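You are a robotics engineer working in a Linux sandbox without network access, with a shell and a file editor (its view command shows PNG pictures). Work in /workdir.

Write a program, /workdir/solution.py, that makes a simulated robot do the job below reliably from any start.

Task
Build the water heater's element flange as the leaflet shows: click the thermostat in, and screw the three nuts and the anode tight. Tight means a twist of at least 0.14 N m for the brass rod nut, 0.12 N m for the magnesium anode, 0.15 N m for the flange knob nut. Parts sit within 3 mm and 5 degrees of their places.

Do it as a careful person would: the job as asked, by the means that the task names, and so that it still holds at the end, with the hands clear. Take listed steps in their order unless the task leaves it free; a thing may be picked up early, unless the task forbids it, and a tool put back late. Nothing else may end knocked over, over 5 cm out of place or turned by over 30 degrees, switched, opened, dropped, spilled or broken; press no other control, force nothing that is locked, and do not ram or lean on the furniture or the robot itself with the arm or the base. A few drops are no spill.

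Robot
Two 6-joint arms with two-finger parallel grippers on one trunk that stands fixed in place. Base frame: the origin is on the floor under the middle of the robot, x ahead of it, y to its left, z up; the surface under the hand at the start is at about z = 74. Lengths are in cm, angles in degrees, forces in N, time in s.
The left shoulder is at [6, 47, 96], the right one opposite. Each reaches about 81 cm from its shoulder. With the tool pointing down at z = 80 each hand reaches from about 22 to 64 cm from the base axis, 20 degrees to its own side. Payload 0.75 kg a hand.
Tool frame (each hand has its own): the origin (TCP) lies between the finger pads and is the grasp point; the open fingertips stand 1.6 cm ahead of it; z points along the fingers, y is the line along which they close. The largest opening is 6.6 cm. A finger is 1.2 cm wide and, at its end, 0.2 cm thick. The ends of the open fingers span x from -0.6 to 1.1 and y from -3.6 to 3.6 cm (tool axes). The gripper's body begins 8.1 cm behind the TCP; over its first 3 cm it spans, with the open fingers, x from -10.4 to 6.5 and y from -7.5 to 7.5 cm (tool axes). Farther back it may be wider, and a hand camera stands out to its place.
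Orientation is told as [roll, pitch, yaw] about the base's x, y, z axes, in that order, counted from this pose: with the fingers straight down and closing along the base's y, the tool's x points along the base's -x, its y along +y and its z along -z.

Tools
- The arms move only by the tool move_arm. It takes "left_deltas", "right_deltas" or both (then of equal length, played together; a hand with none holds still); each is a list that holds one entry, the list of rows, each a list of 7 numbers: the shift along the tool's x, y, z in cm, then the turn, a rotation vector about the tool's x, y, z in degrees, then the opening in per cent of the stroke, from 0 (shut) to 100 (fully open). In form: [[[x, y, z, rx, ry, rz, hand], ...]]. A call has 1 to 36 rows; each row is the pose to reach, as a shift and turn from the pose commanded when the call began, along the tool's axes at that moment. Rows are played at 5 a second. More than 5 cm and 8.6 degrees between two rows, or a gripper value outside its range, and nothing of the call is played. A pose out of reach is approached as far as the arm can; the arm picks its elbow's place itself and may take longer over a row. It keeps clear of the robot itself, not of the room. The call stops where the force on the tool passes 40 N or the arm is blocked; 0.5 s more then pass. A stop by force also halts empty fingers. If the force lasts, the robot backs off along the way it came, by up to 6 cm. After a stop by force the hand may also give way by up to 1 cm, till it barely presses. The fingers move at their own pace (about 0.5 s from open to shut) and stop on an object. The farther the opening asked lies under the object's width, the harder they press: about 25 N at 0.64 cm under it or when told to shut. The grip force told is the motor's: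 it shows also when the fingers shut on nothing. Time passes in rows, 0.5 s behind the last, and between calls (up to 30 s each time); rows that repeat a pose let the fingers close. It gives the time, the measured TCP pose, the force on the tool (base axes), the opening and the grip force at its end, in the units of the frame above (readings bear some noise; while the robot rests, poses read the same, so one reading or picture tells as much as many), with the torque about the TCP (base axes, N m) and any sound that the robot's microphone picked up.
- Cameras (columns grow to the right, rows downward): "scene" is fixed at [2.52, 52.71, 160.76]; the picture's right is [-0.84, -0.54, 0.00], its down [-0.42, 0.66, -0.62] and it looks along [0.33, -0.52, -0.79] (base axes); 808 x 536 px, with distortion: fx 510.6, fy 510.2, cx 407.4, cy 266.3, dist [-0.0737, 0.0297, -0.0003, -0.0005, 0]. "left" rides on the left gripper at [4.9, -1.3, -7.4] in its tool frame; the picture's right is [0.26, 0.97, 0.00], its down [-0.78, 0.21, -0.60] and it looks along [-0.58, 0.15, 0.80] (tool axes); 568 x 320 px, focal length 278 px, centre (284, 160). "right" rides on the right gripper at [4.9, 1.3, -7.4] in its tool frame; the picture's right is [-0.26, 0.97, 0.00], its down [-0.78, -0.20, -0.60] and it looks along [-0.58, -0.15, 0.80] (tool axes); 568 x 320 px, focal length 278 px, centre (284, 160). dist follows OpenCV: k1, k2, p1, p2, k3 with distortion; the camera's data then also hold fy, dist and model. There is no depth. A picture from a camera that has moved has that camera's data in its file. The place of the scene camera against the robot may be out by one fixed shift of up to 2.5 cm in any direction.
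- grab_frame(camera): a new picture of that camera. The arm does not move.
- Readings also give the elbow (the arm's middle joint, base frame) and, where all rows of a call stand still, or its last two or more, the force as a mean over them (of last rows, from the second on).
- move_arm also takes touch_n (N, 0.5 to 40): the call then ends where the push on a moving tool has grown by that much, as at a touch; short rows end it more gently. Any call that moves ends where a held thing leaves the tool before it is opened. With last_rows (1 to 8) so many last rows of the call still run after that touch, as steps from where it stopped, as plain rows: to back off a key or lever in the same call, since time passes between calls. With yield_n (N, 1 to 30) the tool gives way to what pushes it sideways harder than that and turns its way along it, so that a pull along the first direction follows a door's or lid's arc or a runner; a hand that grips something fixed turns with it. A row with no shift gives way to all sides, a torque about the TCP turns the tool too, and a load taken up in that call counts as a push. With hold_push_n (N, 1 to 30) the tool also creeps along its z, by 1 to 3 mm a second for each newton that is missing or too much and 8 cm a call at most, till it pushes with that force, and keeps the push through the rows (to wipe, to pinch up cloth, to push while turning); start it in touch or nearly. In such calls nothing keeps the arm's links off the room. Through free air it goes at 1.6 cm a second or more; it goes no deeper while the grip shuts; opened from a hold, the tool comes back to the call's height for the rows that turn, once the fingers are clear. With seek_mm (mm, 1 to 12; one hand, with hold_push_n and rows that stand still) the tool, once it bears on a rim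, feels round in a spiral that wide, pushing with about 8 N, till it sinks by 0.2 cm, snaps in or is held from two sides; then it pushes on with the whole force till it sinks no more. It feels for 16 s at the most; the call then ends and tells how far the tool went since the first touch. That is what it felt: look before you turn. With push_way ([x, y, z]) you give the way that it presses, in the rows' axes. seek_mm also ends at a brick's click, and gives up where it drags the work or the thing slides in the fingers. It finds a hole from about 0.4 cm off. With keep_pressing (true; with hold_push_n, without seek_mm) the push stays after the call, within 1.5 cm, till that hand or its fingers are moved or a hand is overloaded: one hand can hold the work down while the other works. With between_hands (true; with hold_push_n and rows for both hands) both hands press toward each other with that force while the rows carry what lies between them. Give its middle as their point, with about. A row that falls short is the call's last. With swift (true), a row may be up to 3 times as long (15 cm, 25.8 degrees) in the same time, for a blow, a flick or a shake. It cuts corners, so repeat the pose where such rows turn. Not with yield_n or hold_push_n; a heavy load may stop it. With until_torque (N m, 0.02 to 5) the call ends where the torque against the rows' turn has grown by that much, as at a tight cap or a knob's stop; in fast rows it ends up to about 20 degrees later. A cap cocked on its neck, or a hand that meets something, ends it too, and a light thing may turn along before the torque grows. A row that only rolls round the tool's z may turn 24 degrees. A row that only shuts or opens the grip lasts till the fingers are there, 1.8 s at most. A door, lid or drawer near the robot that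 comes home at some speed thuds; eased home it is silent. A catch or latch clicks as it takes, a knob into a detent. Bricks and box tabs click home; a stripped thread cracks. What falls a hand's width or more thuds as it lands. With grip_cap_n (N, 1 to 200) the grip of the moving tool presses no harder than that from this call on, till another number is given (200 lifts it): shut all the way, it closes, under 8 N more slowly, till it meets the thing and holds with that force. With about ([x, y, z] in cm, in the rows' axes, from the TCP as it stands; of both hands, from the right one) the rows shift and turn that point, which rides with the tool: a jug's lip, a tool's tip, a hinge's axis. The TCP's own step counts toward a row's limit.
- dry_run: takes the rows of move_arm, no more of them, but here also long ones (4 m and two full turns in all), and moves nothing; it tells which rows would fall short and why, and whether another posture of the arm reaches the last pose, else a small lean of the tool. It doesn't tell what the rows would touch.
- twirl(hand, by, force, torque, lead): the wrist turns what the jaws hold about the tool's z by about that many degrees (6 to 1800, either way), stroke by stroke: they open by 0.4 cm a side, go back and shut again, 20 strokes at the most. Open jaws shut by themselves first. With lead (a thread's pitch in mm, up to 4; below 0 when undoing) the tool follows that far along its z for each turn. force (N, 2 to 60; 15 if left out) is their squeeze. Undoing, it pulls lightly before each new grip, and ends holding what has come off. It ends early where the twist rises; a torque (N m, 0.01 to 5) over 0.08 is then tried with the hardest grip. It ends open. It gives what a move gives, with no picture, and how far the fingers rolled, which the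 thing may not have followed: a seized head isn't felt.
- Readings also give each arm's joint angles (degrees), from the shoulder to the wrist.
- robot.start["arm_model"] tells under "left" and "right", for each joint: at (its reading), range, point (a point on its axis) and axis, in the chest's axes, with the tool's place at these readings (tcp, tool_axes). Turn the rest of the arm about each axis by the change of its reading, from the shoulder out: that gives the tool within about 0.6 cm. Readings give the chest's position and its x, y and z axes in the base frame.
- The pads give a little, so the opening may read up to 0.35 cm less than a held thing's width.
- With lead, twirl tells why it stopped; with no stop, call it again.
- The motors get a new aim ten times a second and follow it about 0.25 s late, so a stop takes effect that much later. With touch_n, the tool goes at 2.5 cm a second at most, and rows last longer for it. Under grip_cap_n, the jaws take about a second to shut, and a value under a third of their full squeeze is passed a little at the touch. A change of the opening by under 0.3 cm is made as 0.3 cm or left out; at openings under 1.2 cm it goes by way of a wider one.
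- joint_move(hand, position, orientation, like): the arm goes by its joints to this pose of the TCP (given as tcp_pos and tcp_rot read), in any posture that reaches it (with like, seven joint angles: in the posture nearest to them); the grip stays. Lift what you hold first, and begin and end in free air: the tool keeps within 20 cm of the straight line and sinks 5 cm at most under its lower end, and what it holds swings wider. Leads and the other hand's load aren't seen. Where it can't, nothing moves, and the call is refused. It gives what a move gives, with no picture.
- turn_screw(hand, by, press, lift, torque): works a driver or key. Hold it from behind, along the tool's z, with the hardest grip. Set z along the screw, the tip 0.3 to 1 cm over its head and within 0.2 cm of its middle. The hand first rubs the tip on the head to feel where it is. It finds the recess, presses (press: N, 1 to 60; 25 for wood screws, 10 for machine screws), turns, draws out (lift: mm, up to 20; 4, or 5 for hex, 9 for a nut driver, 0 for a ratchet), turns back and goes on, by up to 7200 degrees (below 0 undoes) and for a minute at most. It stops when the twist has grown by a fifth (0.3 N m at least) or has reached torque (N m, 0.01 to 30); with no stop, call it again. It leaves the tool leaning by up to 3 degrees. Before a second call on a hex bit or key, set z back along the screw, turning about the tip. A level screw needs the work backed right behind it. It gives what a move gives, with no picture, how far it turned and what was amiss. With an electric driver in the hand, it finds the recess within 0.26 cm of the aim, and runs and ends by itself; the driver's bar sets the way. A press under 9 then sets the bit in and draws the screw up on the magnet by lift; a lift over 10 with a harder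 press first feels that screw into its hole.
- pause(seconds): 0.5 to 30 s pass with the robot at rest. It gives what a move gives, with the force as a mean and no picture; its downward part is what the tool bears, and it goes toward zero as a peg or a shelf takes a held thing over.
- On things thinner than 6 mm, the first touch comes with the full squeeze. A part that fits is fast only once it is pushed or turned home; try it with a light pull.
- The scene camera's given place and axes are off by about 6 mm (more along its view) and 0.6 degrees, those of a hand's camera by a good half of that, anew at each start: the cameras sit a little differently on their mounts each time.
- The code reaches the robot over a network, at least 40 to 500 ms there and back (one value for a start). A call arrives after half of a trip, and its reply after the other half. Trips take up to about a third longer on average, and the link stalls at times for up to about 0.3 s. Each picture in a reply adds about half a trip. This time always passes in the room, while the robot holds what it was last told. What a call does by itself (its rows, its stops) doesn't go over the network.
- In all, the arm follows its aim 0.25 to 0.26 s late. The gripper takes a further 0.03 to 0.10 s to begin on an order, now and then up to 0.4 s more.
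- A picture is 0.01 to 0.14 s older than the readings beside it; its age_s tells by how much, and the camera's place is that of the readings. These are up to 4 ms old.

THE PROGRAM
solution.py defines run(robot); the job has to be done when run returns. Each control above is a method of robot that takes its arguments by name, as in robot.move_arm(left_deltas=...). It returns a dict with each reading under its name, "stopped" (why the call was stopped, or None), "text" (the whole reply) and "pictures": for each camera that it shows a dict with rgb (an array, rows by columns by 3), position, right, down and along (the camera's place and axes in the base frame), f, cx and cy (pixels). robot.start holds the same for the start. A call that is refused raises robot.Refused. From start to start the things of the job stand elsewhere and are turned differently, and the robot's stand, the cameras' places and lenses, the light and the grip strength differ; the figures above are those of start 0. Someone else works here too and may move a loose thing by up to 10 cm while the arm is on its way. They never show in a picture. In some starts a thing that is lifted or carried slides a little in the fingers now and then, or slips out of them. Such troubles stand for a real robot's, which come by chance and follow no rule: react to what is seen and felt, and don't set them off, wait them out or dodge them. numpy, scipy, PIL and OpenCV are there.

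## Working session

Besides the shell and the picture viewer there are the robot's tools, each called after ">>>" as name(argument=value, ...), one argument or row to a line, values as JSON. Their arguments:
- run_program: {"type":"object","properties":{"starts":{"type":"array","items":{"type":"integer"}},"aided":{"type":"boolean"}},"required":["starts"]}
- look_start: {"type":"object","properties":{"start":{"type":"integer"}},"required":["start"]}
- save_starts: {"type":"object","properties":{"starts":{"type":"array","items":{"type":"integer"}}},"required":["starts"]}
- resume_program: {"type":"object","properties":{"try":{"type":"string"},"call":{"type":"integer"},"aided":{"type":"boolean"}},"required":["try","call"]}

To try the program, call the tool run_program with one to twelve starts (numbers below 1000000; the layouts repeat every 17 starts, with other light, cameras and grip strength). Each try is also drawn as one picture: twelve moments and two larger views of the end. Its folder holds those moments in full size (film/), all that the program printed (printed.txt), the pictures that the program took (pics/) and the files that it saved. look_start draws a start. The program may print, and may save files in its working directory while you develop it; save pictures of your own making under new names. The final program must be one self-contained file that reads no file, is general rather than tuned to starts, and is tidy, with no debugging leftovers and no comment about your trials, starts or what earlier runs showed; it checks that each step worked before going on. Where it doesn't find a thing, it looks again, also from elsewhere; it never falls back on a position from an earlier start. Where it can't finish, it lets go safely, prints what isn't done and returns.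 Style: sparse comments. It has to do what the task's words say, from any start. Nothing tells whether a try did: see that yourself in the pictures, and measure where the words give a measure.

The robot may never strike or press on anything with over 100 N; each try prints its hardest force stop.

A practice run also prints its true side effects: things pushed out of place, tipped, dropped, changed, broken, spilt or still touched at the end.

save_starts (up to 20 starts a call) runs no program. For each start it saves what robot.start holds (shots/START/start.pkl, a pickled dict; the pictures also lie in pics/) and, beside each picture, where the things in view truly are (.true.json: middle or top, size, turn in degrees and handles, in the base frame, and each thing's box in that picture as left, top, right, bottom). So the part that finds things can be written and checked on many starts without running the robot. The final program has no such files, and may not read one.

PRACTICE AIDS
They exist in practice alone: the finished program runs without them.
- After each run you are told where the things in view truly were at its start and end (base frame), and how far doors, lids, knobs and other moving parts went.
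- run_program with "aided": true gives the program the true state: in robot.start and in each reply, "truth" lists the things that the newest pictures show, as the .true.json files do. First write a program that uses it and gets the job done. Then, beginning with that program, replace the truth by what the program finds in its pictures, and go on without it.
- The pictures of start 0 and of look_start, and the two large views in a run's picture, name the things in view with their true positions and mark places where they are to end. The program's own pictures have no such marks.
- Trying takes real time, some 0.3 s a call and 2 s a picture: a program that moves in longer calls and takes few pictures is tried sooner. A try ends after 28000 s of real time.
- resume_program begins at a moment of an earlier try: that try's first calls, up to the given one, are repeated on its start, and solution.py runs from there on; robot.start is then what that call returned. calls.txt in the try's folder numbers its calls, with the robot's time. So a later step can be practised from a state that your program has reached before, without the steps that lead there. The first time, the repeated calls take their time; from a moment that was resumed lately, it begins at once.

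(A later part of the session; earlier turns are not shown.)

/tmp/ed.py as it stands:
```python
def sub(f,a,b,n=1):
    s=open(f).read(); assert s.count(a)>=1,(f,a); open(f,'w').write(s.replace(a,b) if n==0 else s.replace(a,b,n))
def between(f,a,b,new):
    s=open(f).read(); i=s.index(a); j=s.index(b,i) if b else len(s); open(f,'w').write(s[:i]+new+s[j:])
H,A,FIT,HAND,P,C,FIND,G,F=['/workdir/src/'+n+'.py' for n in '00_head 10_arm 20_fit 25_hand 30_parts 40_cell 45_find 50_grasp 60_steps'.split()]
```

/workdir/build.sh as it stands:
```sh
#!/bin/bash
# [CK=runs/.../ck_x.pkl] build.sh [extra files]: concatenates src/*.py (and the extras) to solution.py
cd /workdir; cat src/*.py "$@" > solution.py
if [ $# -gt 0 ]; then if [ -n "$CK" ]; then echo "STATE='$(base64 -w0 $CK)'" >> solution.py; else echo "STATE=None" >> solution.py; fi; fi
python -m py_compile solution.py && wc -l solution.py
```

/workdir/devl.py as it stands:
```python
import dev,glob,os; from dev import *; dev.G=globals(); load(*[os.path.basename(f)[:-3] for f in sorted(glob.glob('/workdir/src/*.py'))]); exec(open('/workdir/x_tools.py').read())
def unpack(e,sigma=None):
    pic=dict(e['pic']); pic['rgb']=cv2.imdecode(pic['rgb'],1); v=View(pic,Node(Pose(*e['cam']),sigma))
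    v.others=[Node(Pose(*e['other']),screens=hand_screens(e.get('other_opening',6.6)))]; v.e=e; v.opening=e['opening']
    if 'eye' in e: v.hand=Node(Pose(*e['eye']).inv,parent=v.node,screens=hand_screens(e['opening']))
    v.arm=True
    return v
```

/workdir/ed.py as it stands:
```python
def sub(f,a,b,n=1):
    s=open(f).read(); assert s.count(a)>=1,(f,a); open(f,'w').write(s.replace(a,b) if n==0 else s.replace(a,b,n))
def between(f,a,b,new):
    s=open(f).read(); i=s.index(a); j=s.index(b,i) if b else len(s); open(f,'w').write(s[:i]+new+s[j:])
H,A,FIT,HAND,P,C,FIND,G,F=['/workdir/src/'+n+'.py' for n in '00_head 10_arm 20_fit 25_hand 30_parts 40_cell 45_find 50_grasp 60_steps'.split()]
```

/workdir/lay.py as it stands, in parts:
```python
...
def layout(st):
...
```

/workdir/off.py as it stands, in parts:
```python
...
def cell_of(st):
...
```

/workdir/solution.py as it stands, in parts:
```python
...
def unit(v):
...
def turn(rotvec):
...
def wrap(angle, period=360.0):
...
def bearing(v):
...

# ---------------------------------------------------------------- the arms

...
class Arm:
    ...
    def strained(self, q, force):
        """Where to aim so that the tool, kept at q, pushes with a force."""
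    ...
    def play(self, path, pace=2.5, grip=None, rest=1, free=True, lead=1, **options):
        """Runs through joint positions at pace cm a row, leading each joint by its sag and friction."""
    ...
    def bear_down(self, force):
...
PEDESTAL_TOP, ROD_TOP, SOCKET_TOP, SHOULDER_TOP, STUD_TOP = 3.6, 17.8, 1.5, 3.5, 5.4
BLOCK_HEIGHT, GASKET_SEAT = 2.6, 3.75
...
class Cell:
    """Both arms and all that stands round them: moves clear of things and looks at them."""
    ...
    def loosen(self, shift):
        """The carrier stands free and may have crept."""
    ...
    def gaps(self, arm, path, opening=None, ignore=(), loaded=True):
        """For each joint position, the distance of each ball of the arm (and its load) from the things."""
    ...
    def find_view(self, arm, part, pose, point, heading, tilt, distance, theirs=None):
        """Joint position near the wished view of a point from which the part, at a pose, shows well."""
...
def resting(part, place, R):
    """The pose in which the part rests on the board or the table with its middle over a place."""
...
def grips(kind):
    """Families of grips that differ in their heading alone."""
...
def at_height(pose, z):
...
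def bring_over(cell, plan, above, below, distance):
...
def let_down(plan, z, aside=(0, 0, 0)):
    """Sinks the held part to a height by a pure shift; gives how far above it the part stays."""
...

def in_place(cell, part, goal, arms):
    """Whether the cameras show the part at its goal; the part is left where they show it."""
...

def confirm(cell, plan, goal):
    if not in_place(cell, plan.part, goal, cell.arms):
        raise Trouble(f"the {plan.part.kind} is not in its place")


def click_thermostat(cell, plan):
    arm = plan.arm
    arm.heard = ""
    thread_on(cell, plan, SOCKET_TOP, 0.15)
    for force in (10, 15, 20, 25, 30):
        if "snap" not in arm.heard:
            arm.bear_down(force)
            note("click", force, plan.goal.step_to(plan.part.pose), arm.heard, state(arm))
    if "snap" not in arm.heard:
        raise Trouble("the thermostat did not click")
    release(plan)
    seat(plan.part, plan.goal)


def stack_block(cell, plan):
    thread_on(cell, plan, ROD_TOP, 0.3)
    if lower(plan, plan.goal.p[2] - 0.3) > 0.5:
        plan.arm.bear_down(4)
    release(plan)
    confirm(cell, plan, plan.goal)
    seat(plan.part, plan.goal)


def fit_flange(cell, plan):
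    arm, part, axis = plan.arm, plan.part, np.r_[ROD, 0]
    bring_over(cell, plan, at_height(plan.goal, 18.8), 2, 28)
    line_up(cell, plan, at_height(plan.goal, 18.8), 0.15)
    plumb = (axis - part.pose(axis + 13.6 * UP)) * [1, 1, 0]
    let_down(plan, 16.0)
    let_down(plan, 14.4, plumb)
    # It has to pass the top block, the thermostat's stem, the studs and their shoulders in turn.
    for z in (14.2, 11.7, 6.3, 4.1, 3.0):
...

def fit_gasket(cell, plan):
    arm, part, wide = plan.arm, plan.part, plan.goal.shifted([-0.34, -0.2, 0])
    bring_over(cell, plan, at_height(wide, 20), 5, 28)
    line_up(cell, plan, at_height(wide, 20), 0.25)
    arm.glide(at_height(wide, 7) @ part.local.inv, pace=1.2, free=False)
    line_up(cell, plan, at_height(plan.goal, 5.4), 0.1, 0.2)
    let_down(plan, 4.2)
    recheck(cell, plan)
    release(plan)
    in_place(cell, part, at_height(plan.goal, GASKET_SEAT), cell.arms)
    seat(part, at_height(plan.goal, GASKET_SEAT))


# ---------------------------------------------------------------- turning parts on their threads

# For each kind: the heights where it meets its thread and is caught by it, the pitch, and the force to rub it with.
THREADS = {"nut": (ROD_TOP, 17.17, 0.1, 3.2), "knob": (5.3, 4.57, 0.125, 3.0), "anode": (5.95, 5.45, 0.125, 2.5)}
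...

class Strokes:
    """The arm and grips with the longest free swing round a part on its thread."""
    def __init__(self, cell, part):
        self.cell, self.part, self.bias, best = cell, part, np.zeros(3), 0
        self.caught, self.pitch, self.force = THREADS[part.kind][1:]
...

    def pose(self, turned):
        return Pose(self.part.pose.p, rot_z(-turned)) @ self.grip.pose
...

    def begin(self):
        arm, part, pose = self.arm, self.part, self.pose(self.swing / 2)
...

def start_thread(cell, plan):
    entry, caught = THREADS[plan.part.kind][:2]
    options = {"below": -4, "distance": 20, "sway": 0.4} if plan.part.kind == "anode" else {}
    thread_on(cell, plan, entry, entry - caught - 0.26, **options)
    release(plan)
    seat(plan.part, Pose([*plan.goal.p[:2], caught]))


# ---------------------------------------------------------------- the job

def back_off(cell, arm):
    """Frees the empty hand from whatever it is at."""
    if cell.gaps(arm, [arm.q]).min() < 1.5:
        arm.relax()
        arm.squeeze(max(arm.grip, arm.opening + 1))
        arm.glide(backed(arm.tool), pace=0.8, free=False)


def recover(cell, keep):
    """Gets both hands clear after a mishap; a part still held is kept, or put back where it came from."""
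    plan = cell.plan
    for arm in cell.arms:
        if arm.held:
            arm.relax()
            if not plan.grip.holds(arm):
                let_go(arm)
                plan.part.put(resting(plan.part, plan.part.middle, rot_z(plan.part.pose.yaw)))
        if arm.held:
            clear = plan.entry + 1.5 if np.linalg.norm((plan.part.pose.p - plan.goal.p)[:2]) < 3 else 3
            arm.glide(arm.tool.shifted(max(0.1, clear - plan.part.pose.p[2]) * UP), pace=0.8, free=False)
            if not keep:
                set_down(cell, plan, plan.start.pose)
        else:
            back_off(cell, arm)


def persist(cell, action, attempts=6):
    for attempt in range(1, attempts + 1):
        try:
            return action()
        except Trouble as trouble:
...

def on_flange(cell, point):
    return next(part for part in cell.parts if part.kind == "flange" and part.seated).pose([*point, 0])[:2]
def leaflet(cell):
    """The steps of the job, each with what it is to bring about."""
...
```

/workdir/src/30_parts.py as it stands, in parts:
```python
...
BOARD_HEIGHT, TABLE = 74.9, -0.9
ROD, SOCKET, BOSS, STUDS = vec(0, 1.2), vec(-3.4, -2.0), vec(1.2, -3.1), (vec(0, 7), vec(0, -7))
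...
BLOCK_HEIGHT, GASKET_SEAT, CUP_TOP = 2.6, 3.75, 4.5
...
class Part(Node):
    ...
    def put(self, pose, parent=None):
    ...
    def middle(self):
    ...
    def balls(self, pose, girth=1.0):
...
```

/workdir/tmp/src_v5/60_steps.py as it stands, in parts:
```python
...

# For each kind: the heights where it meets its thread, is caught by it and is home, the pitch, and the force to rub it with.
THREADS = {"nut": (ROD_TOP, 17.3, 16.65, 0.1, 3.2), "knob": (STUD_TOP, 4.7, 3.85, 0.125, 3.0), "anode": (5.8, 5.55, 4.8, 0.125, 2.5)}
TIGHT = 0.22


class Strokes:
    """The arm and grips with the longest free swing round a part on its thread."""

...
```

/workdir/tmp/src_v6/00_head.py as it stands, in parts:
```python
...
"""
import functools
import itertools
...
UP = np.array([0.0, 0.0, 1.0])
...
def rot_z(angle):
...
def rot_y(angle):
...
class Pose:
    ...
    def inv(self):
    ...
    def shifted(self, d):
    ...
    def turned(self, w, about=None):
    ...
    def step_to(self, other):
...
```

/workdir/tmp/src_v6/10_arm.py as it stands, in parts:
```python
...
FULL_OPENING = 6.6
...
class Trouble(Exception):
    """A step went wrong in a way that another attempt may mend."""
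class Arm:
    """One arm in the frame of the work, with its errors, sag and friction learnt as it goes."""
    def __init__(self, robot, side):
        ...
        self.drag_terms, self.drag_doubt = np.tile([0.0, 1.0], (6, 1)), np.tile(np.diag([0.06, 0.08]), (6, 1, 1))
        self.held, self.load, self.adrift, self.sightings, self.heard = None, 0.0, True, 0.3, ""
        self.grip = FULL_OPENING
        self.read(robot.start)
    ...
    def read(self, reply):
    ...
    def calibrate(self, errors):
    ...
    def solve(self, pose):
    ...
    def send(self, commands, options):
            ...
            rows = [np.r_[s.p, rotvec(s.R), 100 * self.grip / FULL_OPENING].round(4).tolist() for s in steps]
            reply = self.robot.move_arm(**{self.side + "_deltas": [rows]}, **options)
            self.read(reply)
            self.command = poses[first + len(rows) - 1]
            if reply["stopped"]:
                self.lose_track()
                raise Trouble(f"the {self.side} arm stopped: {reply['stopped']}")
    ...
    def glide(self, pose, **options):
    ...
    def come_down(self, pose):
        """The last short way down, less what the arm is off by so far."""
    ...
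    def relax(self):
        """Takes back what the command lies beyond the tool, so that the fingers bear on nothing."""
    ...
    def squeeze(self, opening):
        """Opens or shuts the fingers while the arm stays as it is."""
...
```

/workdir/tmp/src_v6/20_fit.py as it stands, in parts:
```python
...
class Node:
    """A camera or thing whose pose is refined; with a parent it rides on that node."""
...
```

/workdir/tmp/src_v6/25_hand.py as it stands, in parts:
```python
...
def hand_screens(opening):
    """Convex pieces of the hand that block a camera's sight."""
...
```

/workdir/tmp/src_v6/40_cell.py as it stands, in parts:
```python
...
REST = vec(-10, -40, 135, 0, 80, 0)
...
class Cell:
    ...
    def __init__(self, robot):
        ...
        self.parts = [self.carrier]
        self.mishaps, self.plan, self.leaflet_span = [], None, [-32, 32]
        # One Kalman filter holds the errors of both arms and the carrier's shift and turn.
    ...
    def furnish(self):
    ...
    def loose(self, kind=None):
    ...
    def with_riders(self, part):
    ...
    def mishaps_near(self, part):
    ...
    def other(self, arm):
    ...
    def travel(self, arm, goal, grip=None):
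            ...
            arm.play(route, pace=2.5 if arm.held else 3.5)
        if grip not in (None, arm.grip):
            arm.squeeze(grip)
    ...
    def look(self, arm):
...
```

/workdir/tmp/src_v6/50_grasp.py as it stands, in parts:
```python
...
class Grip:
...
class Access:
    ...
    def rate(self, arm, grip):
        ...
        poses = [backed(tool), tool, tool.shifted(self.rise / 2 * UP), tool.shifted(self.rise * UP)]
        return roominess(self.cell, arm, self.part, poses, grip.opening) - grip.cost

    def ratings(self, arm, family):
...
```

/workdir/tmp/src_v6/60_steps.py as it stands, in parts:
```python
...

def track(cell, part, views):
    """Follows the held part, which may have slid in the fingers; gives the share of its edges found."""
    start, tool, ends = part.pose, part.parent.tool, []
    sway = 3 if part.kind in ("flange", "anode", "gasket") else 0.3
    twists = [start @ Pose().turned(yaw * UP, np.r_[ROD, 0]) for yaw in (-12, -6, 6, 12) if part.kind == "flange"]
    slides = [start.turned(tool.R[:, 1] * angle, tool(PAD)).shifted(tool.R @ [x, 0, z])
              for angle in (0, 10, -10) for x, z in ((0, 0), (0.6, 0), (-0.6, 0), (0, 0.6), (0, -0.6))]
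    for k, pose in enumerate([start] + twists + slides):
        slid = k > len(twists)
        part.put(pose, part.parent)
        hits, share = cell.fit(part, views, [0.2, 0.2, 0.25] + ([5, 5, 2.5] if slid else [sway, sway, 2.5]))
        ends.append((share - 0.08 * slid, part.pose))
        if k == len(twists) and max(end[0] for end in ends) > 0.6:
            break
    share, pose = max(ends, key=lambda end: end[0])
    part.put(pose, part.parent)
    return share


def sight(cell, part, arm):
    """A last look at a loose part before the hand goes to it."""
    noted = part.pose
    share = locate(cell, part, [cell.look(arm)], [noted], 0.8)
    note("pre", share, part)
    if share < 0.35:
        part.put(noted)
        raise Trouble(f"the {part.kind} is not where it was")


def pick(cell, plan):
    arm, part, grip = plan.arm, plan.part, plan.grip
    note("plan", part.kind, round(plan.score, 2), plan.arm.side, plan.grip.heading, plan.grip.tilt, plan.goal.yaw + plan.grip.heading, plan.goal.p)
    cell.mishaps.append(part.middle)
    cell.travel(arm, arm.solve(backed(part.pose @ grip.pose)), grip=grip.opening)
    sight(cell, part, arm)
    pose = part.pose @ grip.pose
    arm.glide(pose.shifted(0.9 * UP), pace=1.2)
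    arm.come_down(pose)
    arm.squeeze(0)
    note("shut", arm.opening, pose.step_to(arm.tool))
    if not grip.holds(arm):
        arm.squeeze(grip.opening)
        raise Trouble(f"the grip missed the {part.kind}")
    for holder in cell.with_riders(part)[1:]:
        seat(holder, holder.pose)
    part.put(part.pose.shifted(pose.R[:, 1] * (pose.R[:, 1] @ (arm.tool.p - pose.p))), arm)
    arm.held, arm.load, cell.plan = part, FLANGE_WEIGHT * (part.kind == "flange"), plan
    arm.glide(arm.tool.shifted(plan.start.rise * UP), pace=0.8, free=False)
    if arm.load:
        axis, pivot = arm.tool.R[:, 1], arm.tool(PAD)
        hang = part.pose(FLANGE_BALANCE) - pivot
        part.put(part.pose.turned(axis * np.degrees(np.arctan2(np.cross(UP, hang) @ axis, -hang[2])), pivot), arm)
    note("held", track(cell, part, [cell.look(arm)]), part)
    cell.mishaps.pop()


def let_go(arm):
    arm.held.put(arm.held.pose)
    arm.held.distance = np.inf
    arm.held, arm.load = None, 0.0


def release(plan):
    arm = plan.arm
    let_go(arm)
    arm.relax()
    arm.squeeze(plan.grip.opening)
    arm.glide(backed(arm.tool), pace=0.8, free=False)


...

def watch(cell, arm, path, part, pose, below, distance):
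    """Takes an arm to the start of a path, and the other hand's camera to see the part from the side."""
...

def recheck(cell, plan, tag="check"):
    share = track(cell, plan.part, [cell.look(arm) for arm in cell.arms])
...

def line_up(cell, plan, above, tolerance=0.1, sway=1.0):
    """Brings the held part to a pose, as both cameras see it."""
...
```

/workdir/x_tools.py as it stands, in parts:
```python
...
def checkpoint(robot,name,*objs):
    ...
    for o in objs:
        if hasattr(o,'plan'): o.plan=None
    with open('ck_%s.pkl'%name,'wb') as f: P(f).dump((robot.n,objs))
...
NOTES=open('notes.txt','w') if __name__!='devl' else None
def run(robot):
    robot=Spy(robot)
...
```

View /workdir/tmp/m.jpg

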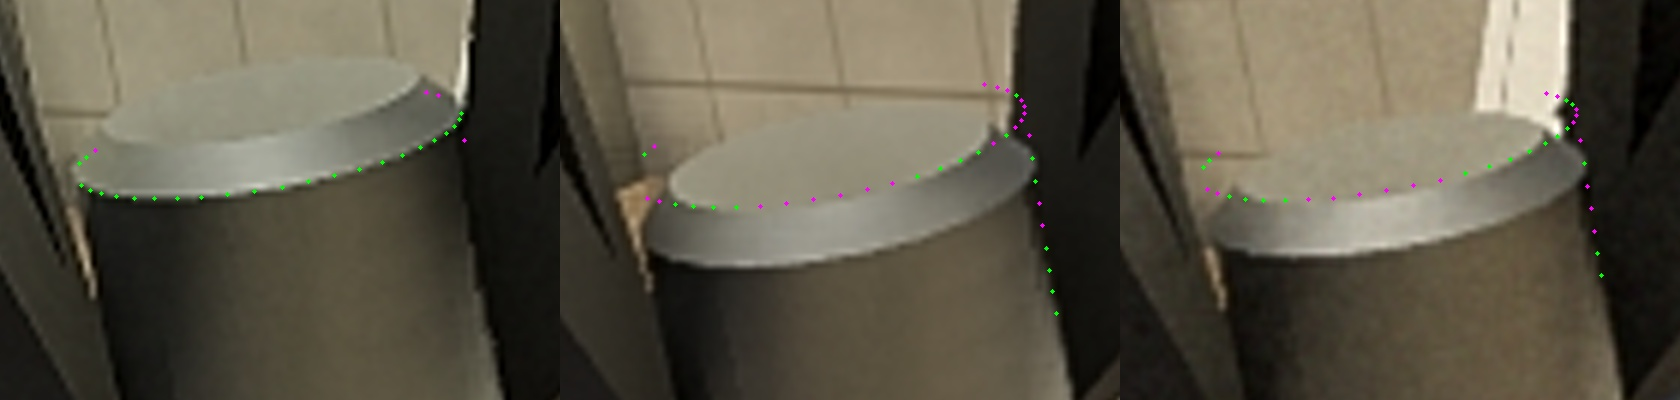

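```bash
cd /workdir; python - <<'E'
from ed import *
# ---- arm
sub(A,'''        self.held, self.load, self.adrift, self.sightings, self.heard = None, 0.0, True, 0.3, ""
        self.grip = FULL_OPENING''','''        self.held, self.plan, self.load, self.grip = None, None, 0.0, FULL_OPENING
        self.adrift, self.sightings, self.heard = True, 0.3, ""''')
sub(A,'''            reply = self.robot.move_arm(**{self.side + "_deltas": [rows]}, **options)
            self.read(reply)''','''            try:
                reply = self.robot.move_arm(**{self.side + "_deltas": [rows]}, **options)
            except self.robot.Refused as refusal:
                reply = {**self.reply, "stopped": str(refusal)}
            self.read(reply)''')
# ---- cell
sub(C,'self.mishaps, self.plan, self.leaflet_span = [], None, [-32, 32]','self.mishaps, self.leaflet_span = [], [-32, 32]')
sub(C,'if grip not in (None, arm.grip):','if grip not in (None, arm.grip) and not arm.held:')
# ---- grasp
sub(G,'''        return roominess(self.cell, arm, self.part, poses, grip.opening) - grip.cost
''','''        # The anode's pose tells by its yaw from where to hold it, so that the other hand's camera can see it.
        askew = abs(grip.heading) / 150 * (self.part.kind == "anode")
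        return roominess(self.cell, arm, self.part, poses, grip.opening) - grip.cost - askew
''')
between(F,'def track(','def sight(','''def track(cell, part, views):
    """Follows the held part, which may have slid in the fingers; gives the share of its edges found."""
    start, tool, ends = part.pose, part.parent.tool, []
    sway, near = {"flange": 3, "gasket": 3, "anode": 1}.get(part.kind, 0.3), [start]
    if part.kind == "flange":
        near += [start @ Pose().turned(yaw * UP, np.r_[ROD, 0]) for yaw in (-12, -6, 6, 12)]
    if part.kind == "anode":
        near += [start @ Pose(z * UP) for z in (-0.4, -0.2, 0.2, 0.4)]
    slid = [start.turned(tool.R[:, 1] * angle, tool(PAD)).shifted(tool.R @ [x, 0, z])
            for angle in (0, 10, -10) for x, z in ((0, 0), (0.6, 0), (-0.6, 0), (0, 0.6), (0, -0.6))]
    for poses, tilt, handicap in ((near, sway, 0), (slid, 5, 0.08)):
        if not ends or max(end[0] for end in ends) < 0.6:
            for pose in poses:
                part.put(pose, part.parent)
                ends.append((cell.fit(part, views, [0.2, 0.2, 0.25, tilt, tilt, 2.5])[1] - handicap, part.pose))
    share, pose = max(ends, key=lambda end: end[0])
    part.put(pose, part.parent)
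    return share


def recheck(cell, plan, tag="check"):
    share = track(cell, plan.part, [cell.look(arm) for arm in cell.arms])
    note(tag, share, plan.part, plan.goal.step_to(plan.part.pose))
    if share < 0.3 or not plan.grip.holds(plan.arm):
        raise Trouble(f"the {plan.part.kind} does not sit right in the fingers")


''')
between(F,'def pick(','def watch(','''def pick(cell, plan):
    """Takes a part from where it lies, or out of the other hand."""
    arm, part, grip, giver = plan.arm, plan.part, plan.grip, plan.part.parent
    note("plan", part.kind, round(plan.score, 2), plan.arm.side, plan.grip.heading, plan.grip.tilt, plan.goal.yaw + plan.grip.heading, plan.goal.p)
    cell.mishaps.append(part.middle)
    cell.travel(arm, arm.solve(backed(part.pose @ grip.pose)), grip=grip.opening)
    if giver:
        recheck(cell, giver.plan)
    else:
        sight(cell, part, arm)
    pose = part.pose @ grip.pose
    arm.glide(pose.shifted(0.9 * UP), pace=1.2)
    arm.come_down(pose)
    arm.squeeze(0)
    note("shut", arm.opening, pose.step_to(arm.tool))
    if not grip.holds(arm):
        arm.squeeze(grip.opening)
        raise Trouble(f"the grip missed the {part.kind}")
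    for holder in cell.with_riders(part)[1:]:
        seat(holder, holder.pose)
    part.put(part.pose.shifted(pose.R[:, 1] * (pose.R[:, 1] @ (arm.tool.p - pose.p))), arm)
    arm.held, arm.plan, arm.load = part, plan, FLANGE_WEIGHT * (part.kind == "flange")
    if giver:
        giver.held = None
        withdraw(giver, giver.plan.grip.opening)
    else:
        arm.glide(arm.tool.shifted(plan.start.rise * UP), pace=0.8, free=False)
    if arm.load:
        axis, pivot = arm.tool.R[:, 1], arm.tool(PAD)
        hang = part.pose(FLANGE_BALANCE) - pivot
        part.put(part.pose.turned(axis * np.degrees(np.arctan2(np.cross(UP, hang) @ axis, -hang[2])), pivot), arm)
    note("held", track(cell, part, [cell.look(arm)]), part)
    cell.mishaps.pop()


def let_go(cell, arm, pose):
    """Notes that the held part has come to rest at a pose, in its holder if that is there."""
    part, arm.held, arm.load = arm.held, None, 0.0
    part.put(pose)
    part.distance = np.inf
    for holder in cell.parts:
        if holder.kind == HOLDERS.get(part.kind) and np.linalg.norm(holder.pose.p - pose.p) < 1.5:
            holder.put(holder.pose, part)
            holder.seated = False


def withdraw(arm, opening):
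    arm.relax()
    arm.squeeze(opening)
    arm.glide(backed(arm.tool), pace=0.8, free=False)


def release(cell, plan, pose):
    let_go(cell, plan.arm, pose)
    withdraw(plan.arm, plan.grip.opening)


def set_down(cell, plan, goal):
    arm, part = plan.arm, plan.part
    if part.kind == "anode":
        plan.goal = goal
        thread_on(cell, plan, CUP_TOP - 1, 0.3, below=-3, distance=32)
        lower(plan, 0)
    else:
        cell.travel(arm, arm.solve(goal.shifted(plan.start.rise * UP) @ plan.grip.pose))
        note("carried", track(cell, part, [cell.look(arm)]), part)
        arm.glide(goal.shifted(0.9 * UP) @ part.local.inv, pace=1.2)
        arm.come_down(goal.shifted(-0.15 * UP) @ part.local.inv)
    release(cell, plan, goal)


def reach_behind_anode(cell, kind, goal, entry):
    """Has the other hand hold the anode while a part that it is in the way of is moved into the open."""
    meeting = Pose(cell.origin.inv([32, 0, BOARD_HEIGHT + 8]), rot_z(50))

    def pass_on(cell, plan):
        cell.travel(plan.arm, plan.arm.solve(plan.goal @ plan.grip.pose))
        aside = copy.copy(plan)
        aside.arm, aside.grip = cell.other(plan.arm), Grip(plan.grip.heading - 90, 65, 9.5 * UP, plan.grip.width, 0)
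        pick(cell, aside)

    def put_back(cell, plan):
        if plan is not taking:
            cell.travel(plan.arm, plan.arm.solve(taking.goal @ plan.grip.pose))
            pick(cell, taking)
        set_down(cell, taking, taking.start.pose)

    def move_part():
        if not taking.arm.held:
            part = inspect(cell, kind, goal)
            move = stopover(cell, Access(cell, part, part.pose), Access(cell, part, goal, entry + 3.2 - goal.p[2]), 0.1)
            if not move:
                raise Trouble(f"no grip for the {kind}")
            pick(cell, move)
        set_down(cell, taking.arm.plan, taking.arm.plan.goal)

    install(cell, "anode", meeting, meeting.p[2], pass_on)
    taking, keeper = cell.arms[1].plan, cell.arms[0]
    try:
        persist(cell, lambda: cell.travel(keeper, REST))
        persist(cell, move_part)
    finally:
        persist(cell, lambda: put_back(cell, (keeper if keeper.held else taking.arm).plan))


def fetch(cell, kind, goal, entry):
    """Takes a part in a grip that serves at its goal, setting it down on the way if none does."""
    for stopovers in range(4):
        part = inspect(cell, kind, goal)
        note("seen", part.trust, part, part.pose.p)
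        start, end = Access(cell, part, part.pose), Access(cell, part, goal, entry + 3.2 - goal.p[2])
        plan = Plan(start, end, 0.1)
        if plan.score < 0.4 and stopovers < 2 and kind != "anode":
            move = stopover(cell, start, end, plan.score + 0.15 * bool(plan.arm))
            if move:
                pick(cell, move)
                set_down(cell, move, move.goal)
                continue
            if not plan.arm and any(np.linalg.norm(anode.pose.p - part.middle) < 10 for anode in cell.loose("anode")):
                reach_behind_anode(cell, kind, goal, entry)
                continue
        if not plan.arm:
            cell.mishaps.append(part.middle)
            break
        pick(cell, plan)
        return plan
    raise Trouble(f"no grip for the {kind}")


''')
s=open(F).read(); i=s.rindex('def recheck('); j=s.index('def line_up('); open(F,'w').write(s[:i]+s[j:])
sub(H,'import functools','import copy\nimport functools')
E
grep -n 'release(\|cell.plan\|let_go(' src/*.py
```

```text
src/60_steps.py:84:def let_go(cell, arm, pose):
src/60_steps.py:101:def release(cell, plan, pose):
src/60_steps.py:102:    let_go(cell, plan.arm, pose)
src/60_steps.py:117:    release(cell, plan, goal)
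src/60_steps.py:269:    release(plan)
src/60_steps.py:277:    release(plan)
src/60_steps.py:300:    release(plan)
src/60_steps.py:314:    release(plan)
src/60_steps.py:437:    release(plan)
src/60_steps.py:453:    plan = cell.plan
src/60_steps.py:458:                let_go(arm)
src/60_steps.py:490:        mount(cell, cell.plan)
src/60_steps.py:493:    return cell.plan.part
```

```bash
cd /workdir; for f in runs/028*/notes.txt runs/029*/notes.txt; do awk '/^=====/{k=$2} / placed /{print k, $0}' $f; done | awk '{k=$1; $1=$2=$3=$4=""; print k,$0}' | sort -s -k1,1 | sed -e 's/ yaw [^ ]*//' | cut -c1-120 | awk '{c[$1]++; if ($1!="block" || c[$1]%4==0) print}'; for f in runs/028*/notes.txt; do awk '/^=====/{k=$2} k=="gasket" && / check /{print k, $0}' $f; done | cut -c1-150;  grep -h ' click ' runs/028*/notes.txt | cut -c1-120
```

```text
block     (143.86 0.74) err [ 0.05 -0. -0.08] lean 0.1/0 [ 0.05 -0. -0.08 0.05 -0.05 -0. ]
block     (134.65 0.70) err [ 0.01 -0.02 -0.05] lean 0.3/0 [ 0. -0.02 -0.05 -0.13 0.22 -0. ]
block     (132.15 0.76) err [ 0. -0.02 -0.09] lean 0.4/0 [-0. -0.02 -0.09 -0.35 0.21 -0. ]
block     (118.72 0.72) err [-0.04 0.03 -0.13] lean 0.8/0 [-0.03 0.01 -0.13 -0.65 -0.39 -0.01]
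block     (149.86 0.70) err [-0. -0.04 -0.05] lean 0.9/0 [-0.02 -0.04 -0.05 0.15 0.87 -0.01]
block     (131.71 0.72) err [ 0.03 -0.09 -0.05] lean 0.3/0 [ 0.02 0.02 -0.05 0.03 0.29 0. ]
block     (141.25 0.75) err [ 0.03 -0.04 -0.09] lean 0.4/0 [ 0.02 -0.05 -0.09 -0.28 0.32 0. ]
block     (126.78 0.74) err [ 0.07 0. -0.05] lean 0.1/0 [-0.03 0.01 -0.05 0.06 0.09 0. ]
block     (124.96 0.72) err [ 0.05 -0.09 -0.13] lean 0.4/0 [ 0.05 -0.1 -0.13 -0.26 0.3 -0. ]
block     (131.80 0.74) err [-0.02 0.05 -0.13] lean 0.5/0 [-0.01 0.04 -0.13 -0.29 -0.42 -0. ]
block     (148.09 0.82) err [ 0.01 -0.03 -0.07] lean 0.4/0 [ 0. -0.03 -0.07 0.28 0.27 -0. ]
flange     (289.17 0.77) err [-0.03 0.02 -0.18] lean 0.5/0 [ 0.12 0.07 -0.08 -0.32 -0.37 -0.06]
flange     (340.03 0.85) err [ 0.03 0.03 -0.21] lean 0.3/0 [ 0.05 -0.01 -0.11 -0.3 -0.12 -0.08]
flange     (279.53 0.69) err [-0.04 -0.05 -0.18] lean 0.4/0 [ 0.01 0.02 -0.08 -0.23 -0.37 0.71]
flange     (288.56 0.68) err [ 0.05 -0.01 -0.24] lean 0.5/0 [ 0.11 0.07 -0.14 -0.17 -0.44 -0.7 ]
flange     (332.72 0.83) err [ 0.05 -0. -0.12] lean 0.2/0 [-0.02 0.08 -0.02 -0.11 -0.19 0.19]
flange     (340.25 0.82) err [ 0.01 0.03 -0.1 ] lean 0.2/0 [ 0.03 0.01 0. -0.17 -0.18 0.37]
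flange     (281.61 0.68) err [ 0. 0.01 -0.14] lean 0.4/0 [ 0.04 0.07 -0.04 -0.27 -0.29 -0.62]
flange     (340.31 0.86) err [ 0.04 -0.04 -0.11] lean 0.1/0 [ 0.05 0.05 -0.01 -0.06 -0.09 -0.2 ]
flange     (320.36 0.79) err [-0.02 -0.01 -0.08] lean 0.1/0 [ 0.08 -0.03 0.02 -0.12 -0.03 0.08]
gasket     (71.88 0.76) err [ 0.11 -0.04 -0.15] lean 0.6/0 [-0.01 -0.01 -0. 0.08 0.59 0. ]
gasket     (77.86 0.91) err [ 0.07 0. -0.19] lean 0.2/0 [ 0.02 0.01 -0.04 0.19 0.08 -0. ]
gasket     (55.08 0.83) err [ 0.11 -0.03 -0.21] lean 0.1/0 [-0.01 0.05 -0.06 0.08 0.01 0. ]
gasket  858 #508/181 check 0.62 err [ 0.06 -0.04 -0.22] yaw 170.4/252.0 lean 0.9/1 [-0.04 -0.01 -0.37  0.29 -0.87  0.38]
gasket 1170 #617/224 check 0.50 err [ 0.04 -0.05 -0.14] yaw -59.9/113.0 lean 0.5/1 [-0.11  0.05  0.21  0.09  0.44  0.1 ]
gasket 1283 #883/345 check 0.58 err [ 0.02 -0.05 -0.29] yaw -29.5/222.0 lean 2.2/0 [-0.07  0.04 -0.34  1.09 -1.96  0.46]
 170 #81/15 click 10 [-0.   -0.06 -0.1  -0.45 -0.15  0.33] snap 2.48 F[-0.5, -2.3, 16.1] M[0.18, -0.04, 0.11]
 116 #63/12 click 10 [ 0.05  0.02 -0.08 -0.08  0.   -0.35] snap 2.48 F[1.5, -1.6, 16.8] M[0.02, 0.07, 0.01]
 117 #66/12 click 10 [-0.14  0.   -0.09 -0.06 -0.2   0.39] snap 2.51 F[-2.9, 4.1, 17.7] M[-0.03, -0.02, -0.02]
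 118 #63/10 click 10 [-0.02  0.01 -0.04  0.06  0.57  0.46]  2.49 F[5.2, -9.4, 15.7] M[0.02, -0.03, 0.03]
 119 #64/10 click 15 [-0.01 -0.   -0.13 -0.03  0.49  0.39] snap 2.49 F[3.8, -7.3, 24.7] M[0.07, 0.11, 0.12]
 114 #64/12 click 10 [-0.07  0.12  0.03 -0.29  0.33  1.06]  2.48 F[4.4, -3.4, 12.7] M[-0.06, -0.16, -0.1]
 115 #65/12 click 15 [-0.03  0.08 -0.08 -0.44  0.53  0.94] snap 2.48 F[1.5, -1.3, 20.3] M[0.18, -0.16, 0.11]
 131 #66/12 click 10 [ 0.05 -0.02 -0.03  0.27  0.71  0.23]  2.48 F[-0.6, 1.2, 16.1] M[-0.22, -0.06, -0.07]
 133 #67/12 click 15 [ 0.01 -0.04 -0.13  0.4   1.21  0.24] snap 2.48 F[-8.0, 9.1, 21.7] M[-0.07, -0.18, -0.09]
 115 #60/10 click 10 [ 0.01  0.01 -0.01  0.05 -0.27  0.4 ]  2.48 F[1.2, 0.1, 15.6] M[-0.05, -0.09, -0.03]
 116 #61/10 click 15 [ 0.05 -0.01 -0.11 -0.04 -0.26  0.35] snap 2.48 F[2.2, -3.0, 18.9] M[0.02, 0.02, 0.01]
 147 #81/15 click 10 [-0.02  0.03 -0.09  0.16  0.31  0.49] snap 2.48 F[1.5, 1.1, 15.7] M[-0.29, -0.09, -0.04]
```

```bash
cd /workdir; python - <<'E'
from ed import *
sub(H,'import copy','import contextlib\nimport copy')
between(F,'def withdraw(','def set_down(','''def withdraw(arm, opening):
    arm.relax()
    arm.squeeze(opening)
    arm.glide(backed(arm.tool), pace=0.8, free=False)


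def release(cell, plan, pose):
    let_go(cell, plan.arm, pose)
    persist(cell, lambda: withdraw(plan.arm, plan.grip.opening), 2)


''')
between(F,'def reach_behind_anode(','def fetch(','''def reach_behind_anode(cell, kind, goal, entry):
    """Has the left hand hold the anode while a part that it is in the way of is moved into the open."""
    left, right = cell.arms
    meeting = Pose(cell.origin.inv([32, 0, BOARD_HEIGHT + 8]), rot_z(50))

    def pass_on(cell, plan):
        if plan.arm is right:
            cell.travel(right, right.solve(plan.goal @ plan.grip.pose))
            aside = copy.copy(plan)
            aside.arm, aside.grip = left, Grip(plan.grip.heading - 90, 65, 9.5 * UP, plan.grip.width, 0)
            pick(cell, aside)
        cell.travel(left, REST)

    def move_part():
        if not right.held:
            part = inspect(cell, kind, goal)
            move = stopover(cell, Access(cell, part, part.pose), Access(cell, part, goal, entry + 3.2 - goal.p[2]), 0.1)
            if not move:
                raise Trouble(f"no grip for the {kind}")
            pick(cell, move)
        set_down(cell, right.plan, right.plan.goal)

    def put_back(cell, plan):
        if plan.arm is left:
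            cell.travel(left, left.solve(taking.goal @ plan.grip.pose))
            pick(cell, taking)
        set_down(cell, right.plan, right.plan.start.pose)

    install(cell, "anode", meeting, meeting.p[2], pass_on)
    taking = right.plan
    try:
        persist(cell, move_part, 4)
    finally:
        install(cell, "anode", meeting, CUP_TOP, put_back)


''')
between(F,'def in_place(','def stack_block(','''def confirm(cell, plan, goal):
    """Checks that the part has come to rest at its goal; one that has caught on the way is taken again."""
    part, watcher = plan.part, cell.other(plan.arm)
    for aside in (None, 30, -30):
        if aside:
            cell.travel(watcher, cell.find_view(watcher, part, goal, goal.p, watcher.sign * 50 + aside, 10, 28))
        views, ends = [cell.look(arm) for arm in cell.arms], []
        for rise in (0, 0.5, 1, 1.6):
            part.put(goal.shifted(rise * UP))
            hits, share = cell.fit(part, views, [0.15, 0.15, 0.3, 1 + 3 * rise, 1 + 3 * rise, 2])
            ends.append((share * hits / (hits + 4) - 0.08 * bool(rise), part.pose))
        share, pose = max(ends, key=lambda end: end[0])
        part.put(pose)
        note("placed", share, part, goal.step_to(part.pose))
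        if share > 0.42 and np.linalg.norm(pose.p - goal.p) < 0.4 and pose.lean < 3.5:
            return
    if share > 0.4:
        pick(cell, plan)
    raise Trouble(f"the {part.kind} is not in its place")


def click_thermostat(cell, plan):
    arm = plan.arm
    arm.heard = ""
    thread_on(cell, plan, SOCKET_TOP, 0.15)
    for force in (10, 15, 20, 25, 30):
        with contextlib.suppress(Trouble):
            arm.bear_down(force)
        note("click", force, plan.goal.step_to(plan.part.pose), arm.heard, state(arm))
        if "snap" in arm.heard:
            release(cell, plan, plan.goal)
            return seat(plan.part, plan.goal)
    raise Trouble("the thermostat did not click")


''')
sub(F,'''    release(plan)
    confirm(cell, plan, plan.goal)
    seat(plan.part, plan.goal)''','''    release(cell, plan, plan.goal)
    confirm(cell, plan, plan.goal)
    seat(plan.part, plan.goal)''')
sub(F,'''    release(plan)
    confirm(cell, plan, plan.goal)
    seat(part, Pose''','''    release(cell, plan, plan.goal)
    confirm(cell, plan, plan.goal)
    seat(part, Pose''')
between(F,'def fit_gasket(','# ------------','''def fit_gasket(cell, plan):
    arm, part = plan.arm, plan.part
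    wide, goal = plan.goal.shifted([-0.34, -0.2, 0]), at_height(plan.goal, GASKET_SEAT)
    bring_over(cell, plan, at_height(wide, 20), 5, 28)
    line_up(cell, plan, at_height(wide, 20), 0.25)
    arm.glide(at_height(wide, 7) @ part.local.inv, pace=1.2, free=False)
    line_up(cell, plan, at_height(goal, 5.4), 0.1, 0.2)
    let_down(plan, 4.2)
    recheck(cell, plan)
    release(cell, plan, goal)
    confirm(cell, plan, goal)
    seat(part, goal)


''')
between(F,'# For each kind: the heights where it meets','class Strokes','''# For each kind: the heights where it meets its thread, is caught by it and is home, the pitch, and the force
# to rub it round with. The anode stands too tall for that.
THREADS = {"nut": (ROD_TOP, 17.17, 16.6, 0.1, 3.2), "knob": (5.3, 4.57, 3.81, 0.125, 3.0), "anode": (5.95, 5.53, 5.03, 0.125, 0)}
SNUG, TIGHT = 0.2, 0.35  # N m


''')
between(F,'        self.cell, self.part, self.bias, best = cell','    def pose(self, turned)','''        self.cell, self.part, self.axis, self.bias, best = cell, part, part.pose.p[:2], np.zeros(3), 0
        self.caught, self.home, self.pitch, self.force = THREADS[part.kind][1:]
        most = 8 if self.force else 11
        for arm, family in itertools.product(cell.arms, grips(part.kind)):
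            run = []
            for grip in family if family[0].tilt < 60 else []:
                poses = [Pose([*self.axis, z]) @ grip.pose for z in (self.home, self.caught)]
                room = roominess(cell, arm, part, poses, grip.opening)
                run = (run + [room])[-most:] if room > 0.35 else []
                if len(run) > 2 and sum(run) - 8 * grip.cost > best:
                    best, self.arm, self.grip, self.swing = sum(run) - 8 * grip.cost, arm, grip, 10 * (len(run) - 1)
        if not best:
            raise Trouble(f"no room to turn the {part.kind}")
        self.at = self.swing / 2

''')
between(F,'    def begin(self):','def start_thread(','''    def swing_to(self, turned, **options):
        self.arm.play(self.path(self.at, turned), pace=3.6, grip=self.grip.opening, **options)
        self.at = turned

    def begin(self):
        arm, part, pose = self.arm, self.part, self.pose(self.at)
        watch(self.cell, arm, [arm.solve(backed(pose))] + self.path(0, self.swing, 20), part, part.pose, part.pose.p[2] / 3, 24)
        arm.squeeze(self.grip.opening)
        self.measure()
        pose = self.pose(self.at)
        arm.glide(pose.shifted(0.6 * UP), pace=1.2)
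        arm.glide(pose, pace=0.4)

    def measure(self):
        """Looks where the part stands now; the carrier may have crept."""
        cell, part, ends = self.cell, self.part, []
        cell.loosen(0.1)
        views = [cell.look(cell.other(self.arm)), cell.look(self.arm)]
        for axis, z in itertools.product((self.axis, part.pose.p[:2]), np.linspace(self.home, self.caught, 4)):
            part.put(Pose([*axis, z]))
            ends.append((cell.fit(part, views, [0.15, 0.15, 0.3, 0.3, 0.3, 0.1])[1], *part.pose.p))
        part.trust, *seen = max(ends)
        part.put(Pose(seen)); cell.fit(part, views, [0.01]*6, (2,))
        note("turns", part.trust, part, part.pose.p, *[v.score[:2] for v in views], self.bias, cell.errors[36:])
        if part.trust < 0.3 or np.linalg.norm(seen[:2] - self.axis) > 0.8 or seen[2] > self.caught + 0.4:
            part.put(Pose([*self.axis, self.caught]))
            part.trust = 0.0
            raise Trouble(f"the {part.kind} does not show on its thread")
        part.put(Pose(seen))

    def turns_left(self):
        """Sets the hand right on the part, and tells from its height how many turns it has to go."""
        if self.at != self.swing / 2:
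            self.swing_to(self.swing / 2)
        self.bias += 0.7 * (self.pose(self.at).p - self.arm.tool.p)
        self.measure()
        return (self.part.pose.p[2] - self.home) / self.pitch

    def rub(self, turns):
        """Spins the loose part by drawing each finger along it in turn."""
        arm = self.arm
        self.part.put(at_height(self.part.pose, max(self.home, self.part.pose.p[2] - turns * self.pitch / 2)))
        pose = self.pose(self.at).shifted(self.bias)
        ahead = unit(pose.R[:, 2] * [1, 1, 0])
        left = np.cross(UP, ahead)
        loop = [(-1, -1), (0, -1), (1, -1), (1, 0), (1, 1), (0, 1), (-1, 1), (-1, 0)]
        path = [arm.strained(arm.solve(pose.shifted((1.2 * a + 0.35) * ahead + 0.25 * b * left)), self.force * b * left)
                for a, b in loop]
        arm.play(path * round(3.5 * turns) + [arm.solve(pose)], pace=1.5, grip=self.grip.width + 0.5, free=False)
        self.cell.loosen(0.2)

    def twist(self, torque):
        """One stroke with the hardest grip; tells whether the twist rose to the torque."""
        arm = self.arm
        self.swing_to(0, free=False)
        arm.squeeze(0)
        if not self.grip.holds(arm):
            raise Trouble(f"the grip missed the {self.part.kind}")
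        try:
            arm.play(self.path(0, self.swing, 5), pace=4, free=False, until_torque=torque)
        except Trouble:
            if "torque grew" not in arm.reply["stopped"]:
                raise
        stopped, self.at = bool(arm.reply["stopped"]), wrap(self.grip.heading - bearing(arm.tool.R[:, 2]))
        note("twist", torque, self.at, self.pose(self.at).step_to(arm.tool)[:3], state(arm), stopped, arm.heard[-30:])
        if stopped:
            arm.relax()
        arm.squeeze(self.grip.opening)
        return stopped


def screw_home(cell, part):
    strokes = Strokes(cell, part)
    note("strokes", strokes.arm.side, strokes.grip.heading, strokes.swing, strokes.grip.tilt)
    strokes.begin()
    turns, idle = strokes.turns_left(), 0
    while strokes.force and turns > 0.6 and idle < 2:
        strokes.rub(min(turns + 0.3, 3))
        before, turns = turns, strokes.turns_left()
        idle += before - turns < 0.4
    for count in range(1, int((max(turns, 0) + 2.5) * 360 / strokes.swing)):
        # On a tight part the fingers may slip short of the higher torque; then the lower one has to be met again.
        tight = strokes.twist(SNUG) and (strokes.twist(TIGHT) or strokes.twist(SNUG))
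        if (tight or count % 3 == 0) and strokes.turns_left() < 2 and tight:
            return strokes.arm.glide(backed(strokes.arm.tool), pace=0.8)
    raise Trouble(f"the {part.kind} does not get tight")


''')
between(F,'def start_thread(','def on_flange(','''def start_thread(cell, plan):
    entry, caught = THREADS[plan.part.kind][:2]
    options = {"below": -4, "distance": 22, "sway": 0.4} if plan.part.kind == "anode" else {}
    thread_on(cell, plan, entry, entry - caught - 0.26, **options)
    release(cell, plan, plan.goal)
    seat(plan.part, Pose(plan.goal.p))


# ---------------------------------------------------------------- the job

def recover(cell, keep):
    """Gets both hands clear after a mishap; a part still held is kept, or put back where it came from."""
    for arm in cell.arms:
        plan, part = arm.plan, arm.held
        if part:
            arm.relax()
            if not plan.grip.holds(arm):
                let_go(cell, arm, resting(part, part.middle, rot_z(part.pose.yaw)))
        if arm.held:
            clear = plan.entry + 1.5 if np.linalg.norm((part.pose.p - plan.goal.p)[:2]) < 3 else plan.start.rise
            arm.glide(arm.tool.shifted(max(0.1, clear - part.pose.p[2]) * UP), pace=0.8, free=False)
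            if not keep and part.kind not in HOLDERS:
                set_down(cell, plan, plan.start.pose)
        elif cell.gaps(arm, [arm.q]).min() < 1.5:
            withdraw(arm, max(arm.grip, arm.opening + 1))


def persist(cell, action, attempts=6):
    for attempt in range(1, attempts + 1):
        try:
            return action()
        except Trouble as trouble:
            print(f"Attempt {attempt}: {trouble}")
            note("TROUBLE", str(trouble)); snapshot(cell)
            for _ in range(3):
                try:
                    recover(cell, keep=attempt % 2)
                    break
                except Trouble as trouble:
                    print(f"While backing off: {trouble}")
    raise Trouble("too many mishaps")


def install(cell, kind, goal, entry, mount):
    """Fetches a part and mounts it at its goal, where it meets the work at the height entry."""
    def attempt():
        plan = next((arm.plan for arm in cell.arms if arm.held), None) or fetch(cell, kind, goal, entry)
        plan.entry = entry
        mount(cell, plan)
        return plan.part

    return persist(cell, attempt)


def screw_on(cell, kind, axis):
    entry, caught = THREADS[kind][:2]
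    for _ in range(2):
        part = install(cell, kind, Pose([*axis, caught], rot_z(90)), entry, start_thread)
        try:
            return persist(cell, lambda: screw_home(cell, part), 3)
        except Trouble:
            if part.trust:
                raise
            cell.parts.remove(part)
    raise Trouble(f"the {kind} does not stay on its thread")


''')
between(F,'def run(robot):',None,'''def stand_clear(cell, arm):
    if arm.held:
        set_down(cell, arm.plan, arm.plan.start.pose)
    cell.travel(arm, REST)


def run(robot):
    cell = Cell(robot)
    steps = leaflet(cell)
    try:
        while steps:
            steps[0][1]()
            steps.pop(0)
    except Trouble as trouble:
        print(f"Giving up: {trouble}")
    for arm in cell.arms:
        with contextlib.suppress(Trouble):
            persist(cell, lambda: stand_clear(cell, arm), 3)
    print("Not done: " + ", ".join(name for name, _ in steps) if steps else "The element flange is built.")
''')
E
sed -i "s/if hasattr(o,'plan'): o.plan=None/for a in getattr(o,'arms',[]): a.plan=None/" x_tools.py; cat x_full.py; ./build.sh x_tools.py x_full.py; python -m pyflakes solution.py 2>&1 | head
```

```text
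def main(robot):
    cell,n=begin(robot); perform(cell,[])
2106 solution.py
python3.13: No module named pyflakes
```

```bash
cd /workdir; python - <<'E'
from ed import *
sub(F,'''    cell.mishaps.append(part.middle)
    cell.travel(arm, arm.solve(backed(part''','''    if arm.held:
        raise Trouble(f"the {arm.side} hand is not free")
    cell.mishaps.append(part.middle)
    cell.travel(arm, arm.solve(backed(part''')
sub(F,'if arm.held), None) or fetch','if arm.held and arm.held.kind == kind), None) or fetch')
sub(F,'below=-3, distance=32)','below=-3, distance=32, sway=0.4)')
sub(F,'''    def swing_to(self, turned, **options):
        self.arm.play(self.path(self.at, turned), pace=3.6, grip=self.grip.opening, **options)''','''    def swing_to(self, turned):
        self.arm.play(self.path(self.at, turned), pace=3.6, grip=self.grip.opening)''')
sub(F,'self.swing_to(0, free=False)','self.swing_to(0)')
sub(F,'''        if (tight or count % 3 == 0) and strokes.turns_left() < 2 and tight:
''','''        if tight or count % 3 == 0:
            turns = strokes.turns_left()
        if tight and turns < 2:
''')
E
cat > t15.py <<'E'
# dry run of the whole job without vision: python t15.py seed [layouts]
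from off import *
import sys,traceback
g=globals(); VERB='-v' in sys.argv; args=[a for a in sys.argv[1:] if a!='-v']
OUT=[]; T=[0.0]
def send(s,commands,options):
    s.q=s.aim; s.command=commands[-1]; s.heard+='snap'; T[0]+=0.2*len(commands)+0.8
    s.opening=s.grip if s.grip>0 else None
    s.reply={**s.reply,'stopped':None}
    if 'until_torque' in options: s.reply['stopped']='torque grew'; raise Trouble('x')
Arm.send=send; Arm.anchor=lambda s:None; Arm.bear_down=lambda s,f:None; Arm.learn_drag=lambda s,m:None
oldread=Arm.read
Grip.holds=lambda s,a:True
Cell.look=lambda s,a:None
Cell.hand_node=lambda s,a:Node(a.tool,screens=hand_screens(a.opening or 2.5))
g['track']=lambda c,p,v:1.0; g['sight']=lambda c,p,a:None; g['confirm']=lambda c,p,goal:p.part.put(goal); g['survey']=lambda c:None
g['state']=lambda a:''; g['snapshot']=lambda c:None
def note(tag,*a):
    if tag=='plan': OUT.append('%s%s%.2f'%(a[0][0],a[2][0].upper(),a[1]))
    if tag=='strokes': OUT.append('/%s%d,%d'%(a[0][0],a[1],a[2]))
    if tag=='TROUBLE': OUT.append('!!'+a[0])
g['print']=lambda *a:None
def inspect(cell,kind,goal):
    part=min(cell.loose(kind),key=lambda p:np.linalg.norm(p.middle-goal.p)+40*cell.mishaps_near(p))
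    arm,place=cell.arms[int(part.middle[1]<0)],part.middle
    cell.travel(arm,cell.find_view(arm,part,part.pose,place,bearing(place-arm.stand.p),-8,16+1.6*max(part.radius,part.height/2)),grip=FULL_OPENING); return part
Strokes.measure=lambda s:s.part.put(at_height(s.part.pose,s.home))
oldwatch=watch
def watch(cell,arm,path,part,pose,below,distance):
    oldwatch(cell,arm,path,part,pose,below,distance); w=cell.other(arm)
    if part.kind=='anode' or VERB:
        eye=(w.tool@w.eye).p; d=pose.p-eye; m=part.balls(pose,1.3)[:,:3]; m=m[m[:,2]<pose.p[2]+10]
        OUT.append('[h%d w%d d%d vis%.2f]'%(bearing(arm.tool.R[:,2]),bearing(d),np.linalg.norm(d),cell.in_sight(w,w.aim,m,[part]+kind(cell,'cup'))))
def lying(cell,st):
    for t in lay.layout(st):
        k=KIND.get(t['name'])
        if k and k!='carrier' and t['tilt']>60:
            p=min(cell.loose(k),key=lambda p:np.linalg.norm(p.middle+cell.C-t['centre'])); p.put(resting(p,p.middle,rot_z(t['yaw'])@rot_y(90)))
rng=np.random.default_rng(int(args[0]))
for st in map(int,args[1:]) if args[1:] else range(17):
    cell=cell_of(st); t0=time.time(); OUT.clear(); T[0]=0; lying(cell,st)
    cell.errors[:6]=rng.normal(0,1,6)*cell.arms[0].spread[:6]; cell.errors[18:24]=rng.normal(0,1,6)*cell.arms[0].spread[:6]; cell.calibrate(cell.errors)
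    cell.leaflet_span=[-22,30]; cell.furnish()
    for h,k in (('cup','anode'),('tray','thermostat')): c=kind(cell,h)[0]; c.put(c.pose,kind(cell,k)[0])
    try:
        for name,step in leaflet(cell): step()
    except Exception as e: OUT.append('FAIL %s %s'%(name,traceback.format_exc()[-300:] if not isinstance(e,Trouble) else e))
    _print(st,' '.join(OUT),'%.0fs cpu %.0fs'%(T[0],time.time()-t0),flush=True)
E
(timeout 560 python t15.py 1 3 0 2 4 6 8 10 12 > tmp/a.txt 2>&1 &) ; timeout 560 python t15.py 1 1 5 7 9 11 13 14 15 16; cat tmp/a.txt
```

```text
Traceback (most recent call last):
  File "/workdir/t15.py", line 48, in <module>
    _print(st,' '.join(OUT),'%.0fs cpu %.0fs'%(T[0],time.time()-t0),flush=True)
    ^^^^^^
NameError: name '_print' is not defined. Did you mean: 'print'?Traceback (most recent call last):
  File "/workdir/t15.py", line 48, in <module>
    _print(st,' '.join(OUT),'%.0fs cpu %.0fs'%(T[0],time.time()-t0),flush=True)
    ^^^^^^
NameError: name '_print' is not defined. Did you mean: 'print'?
```

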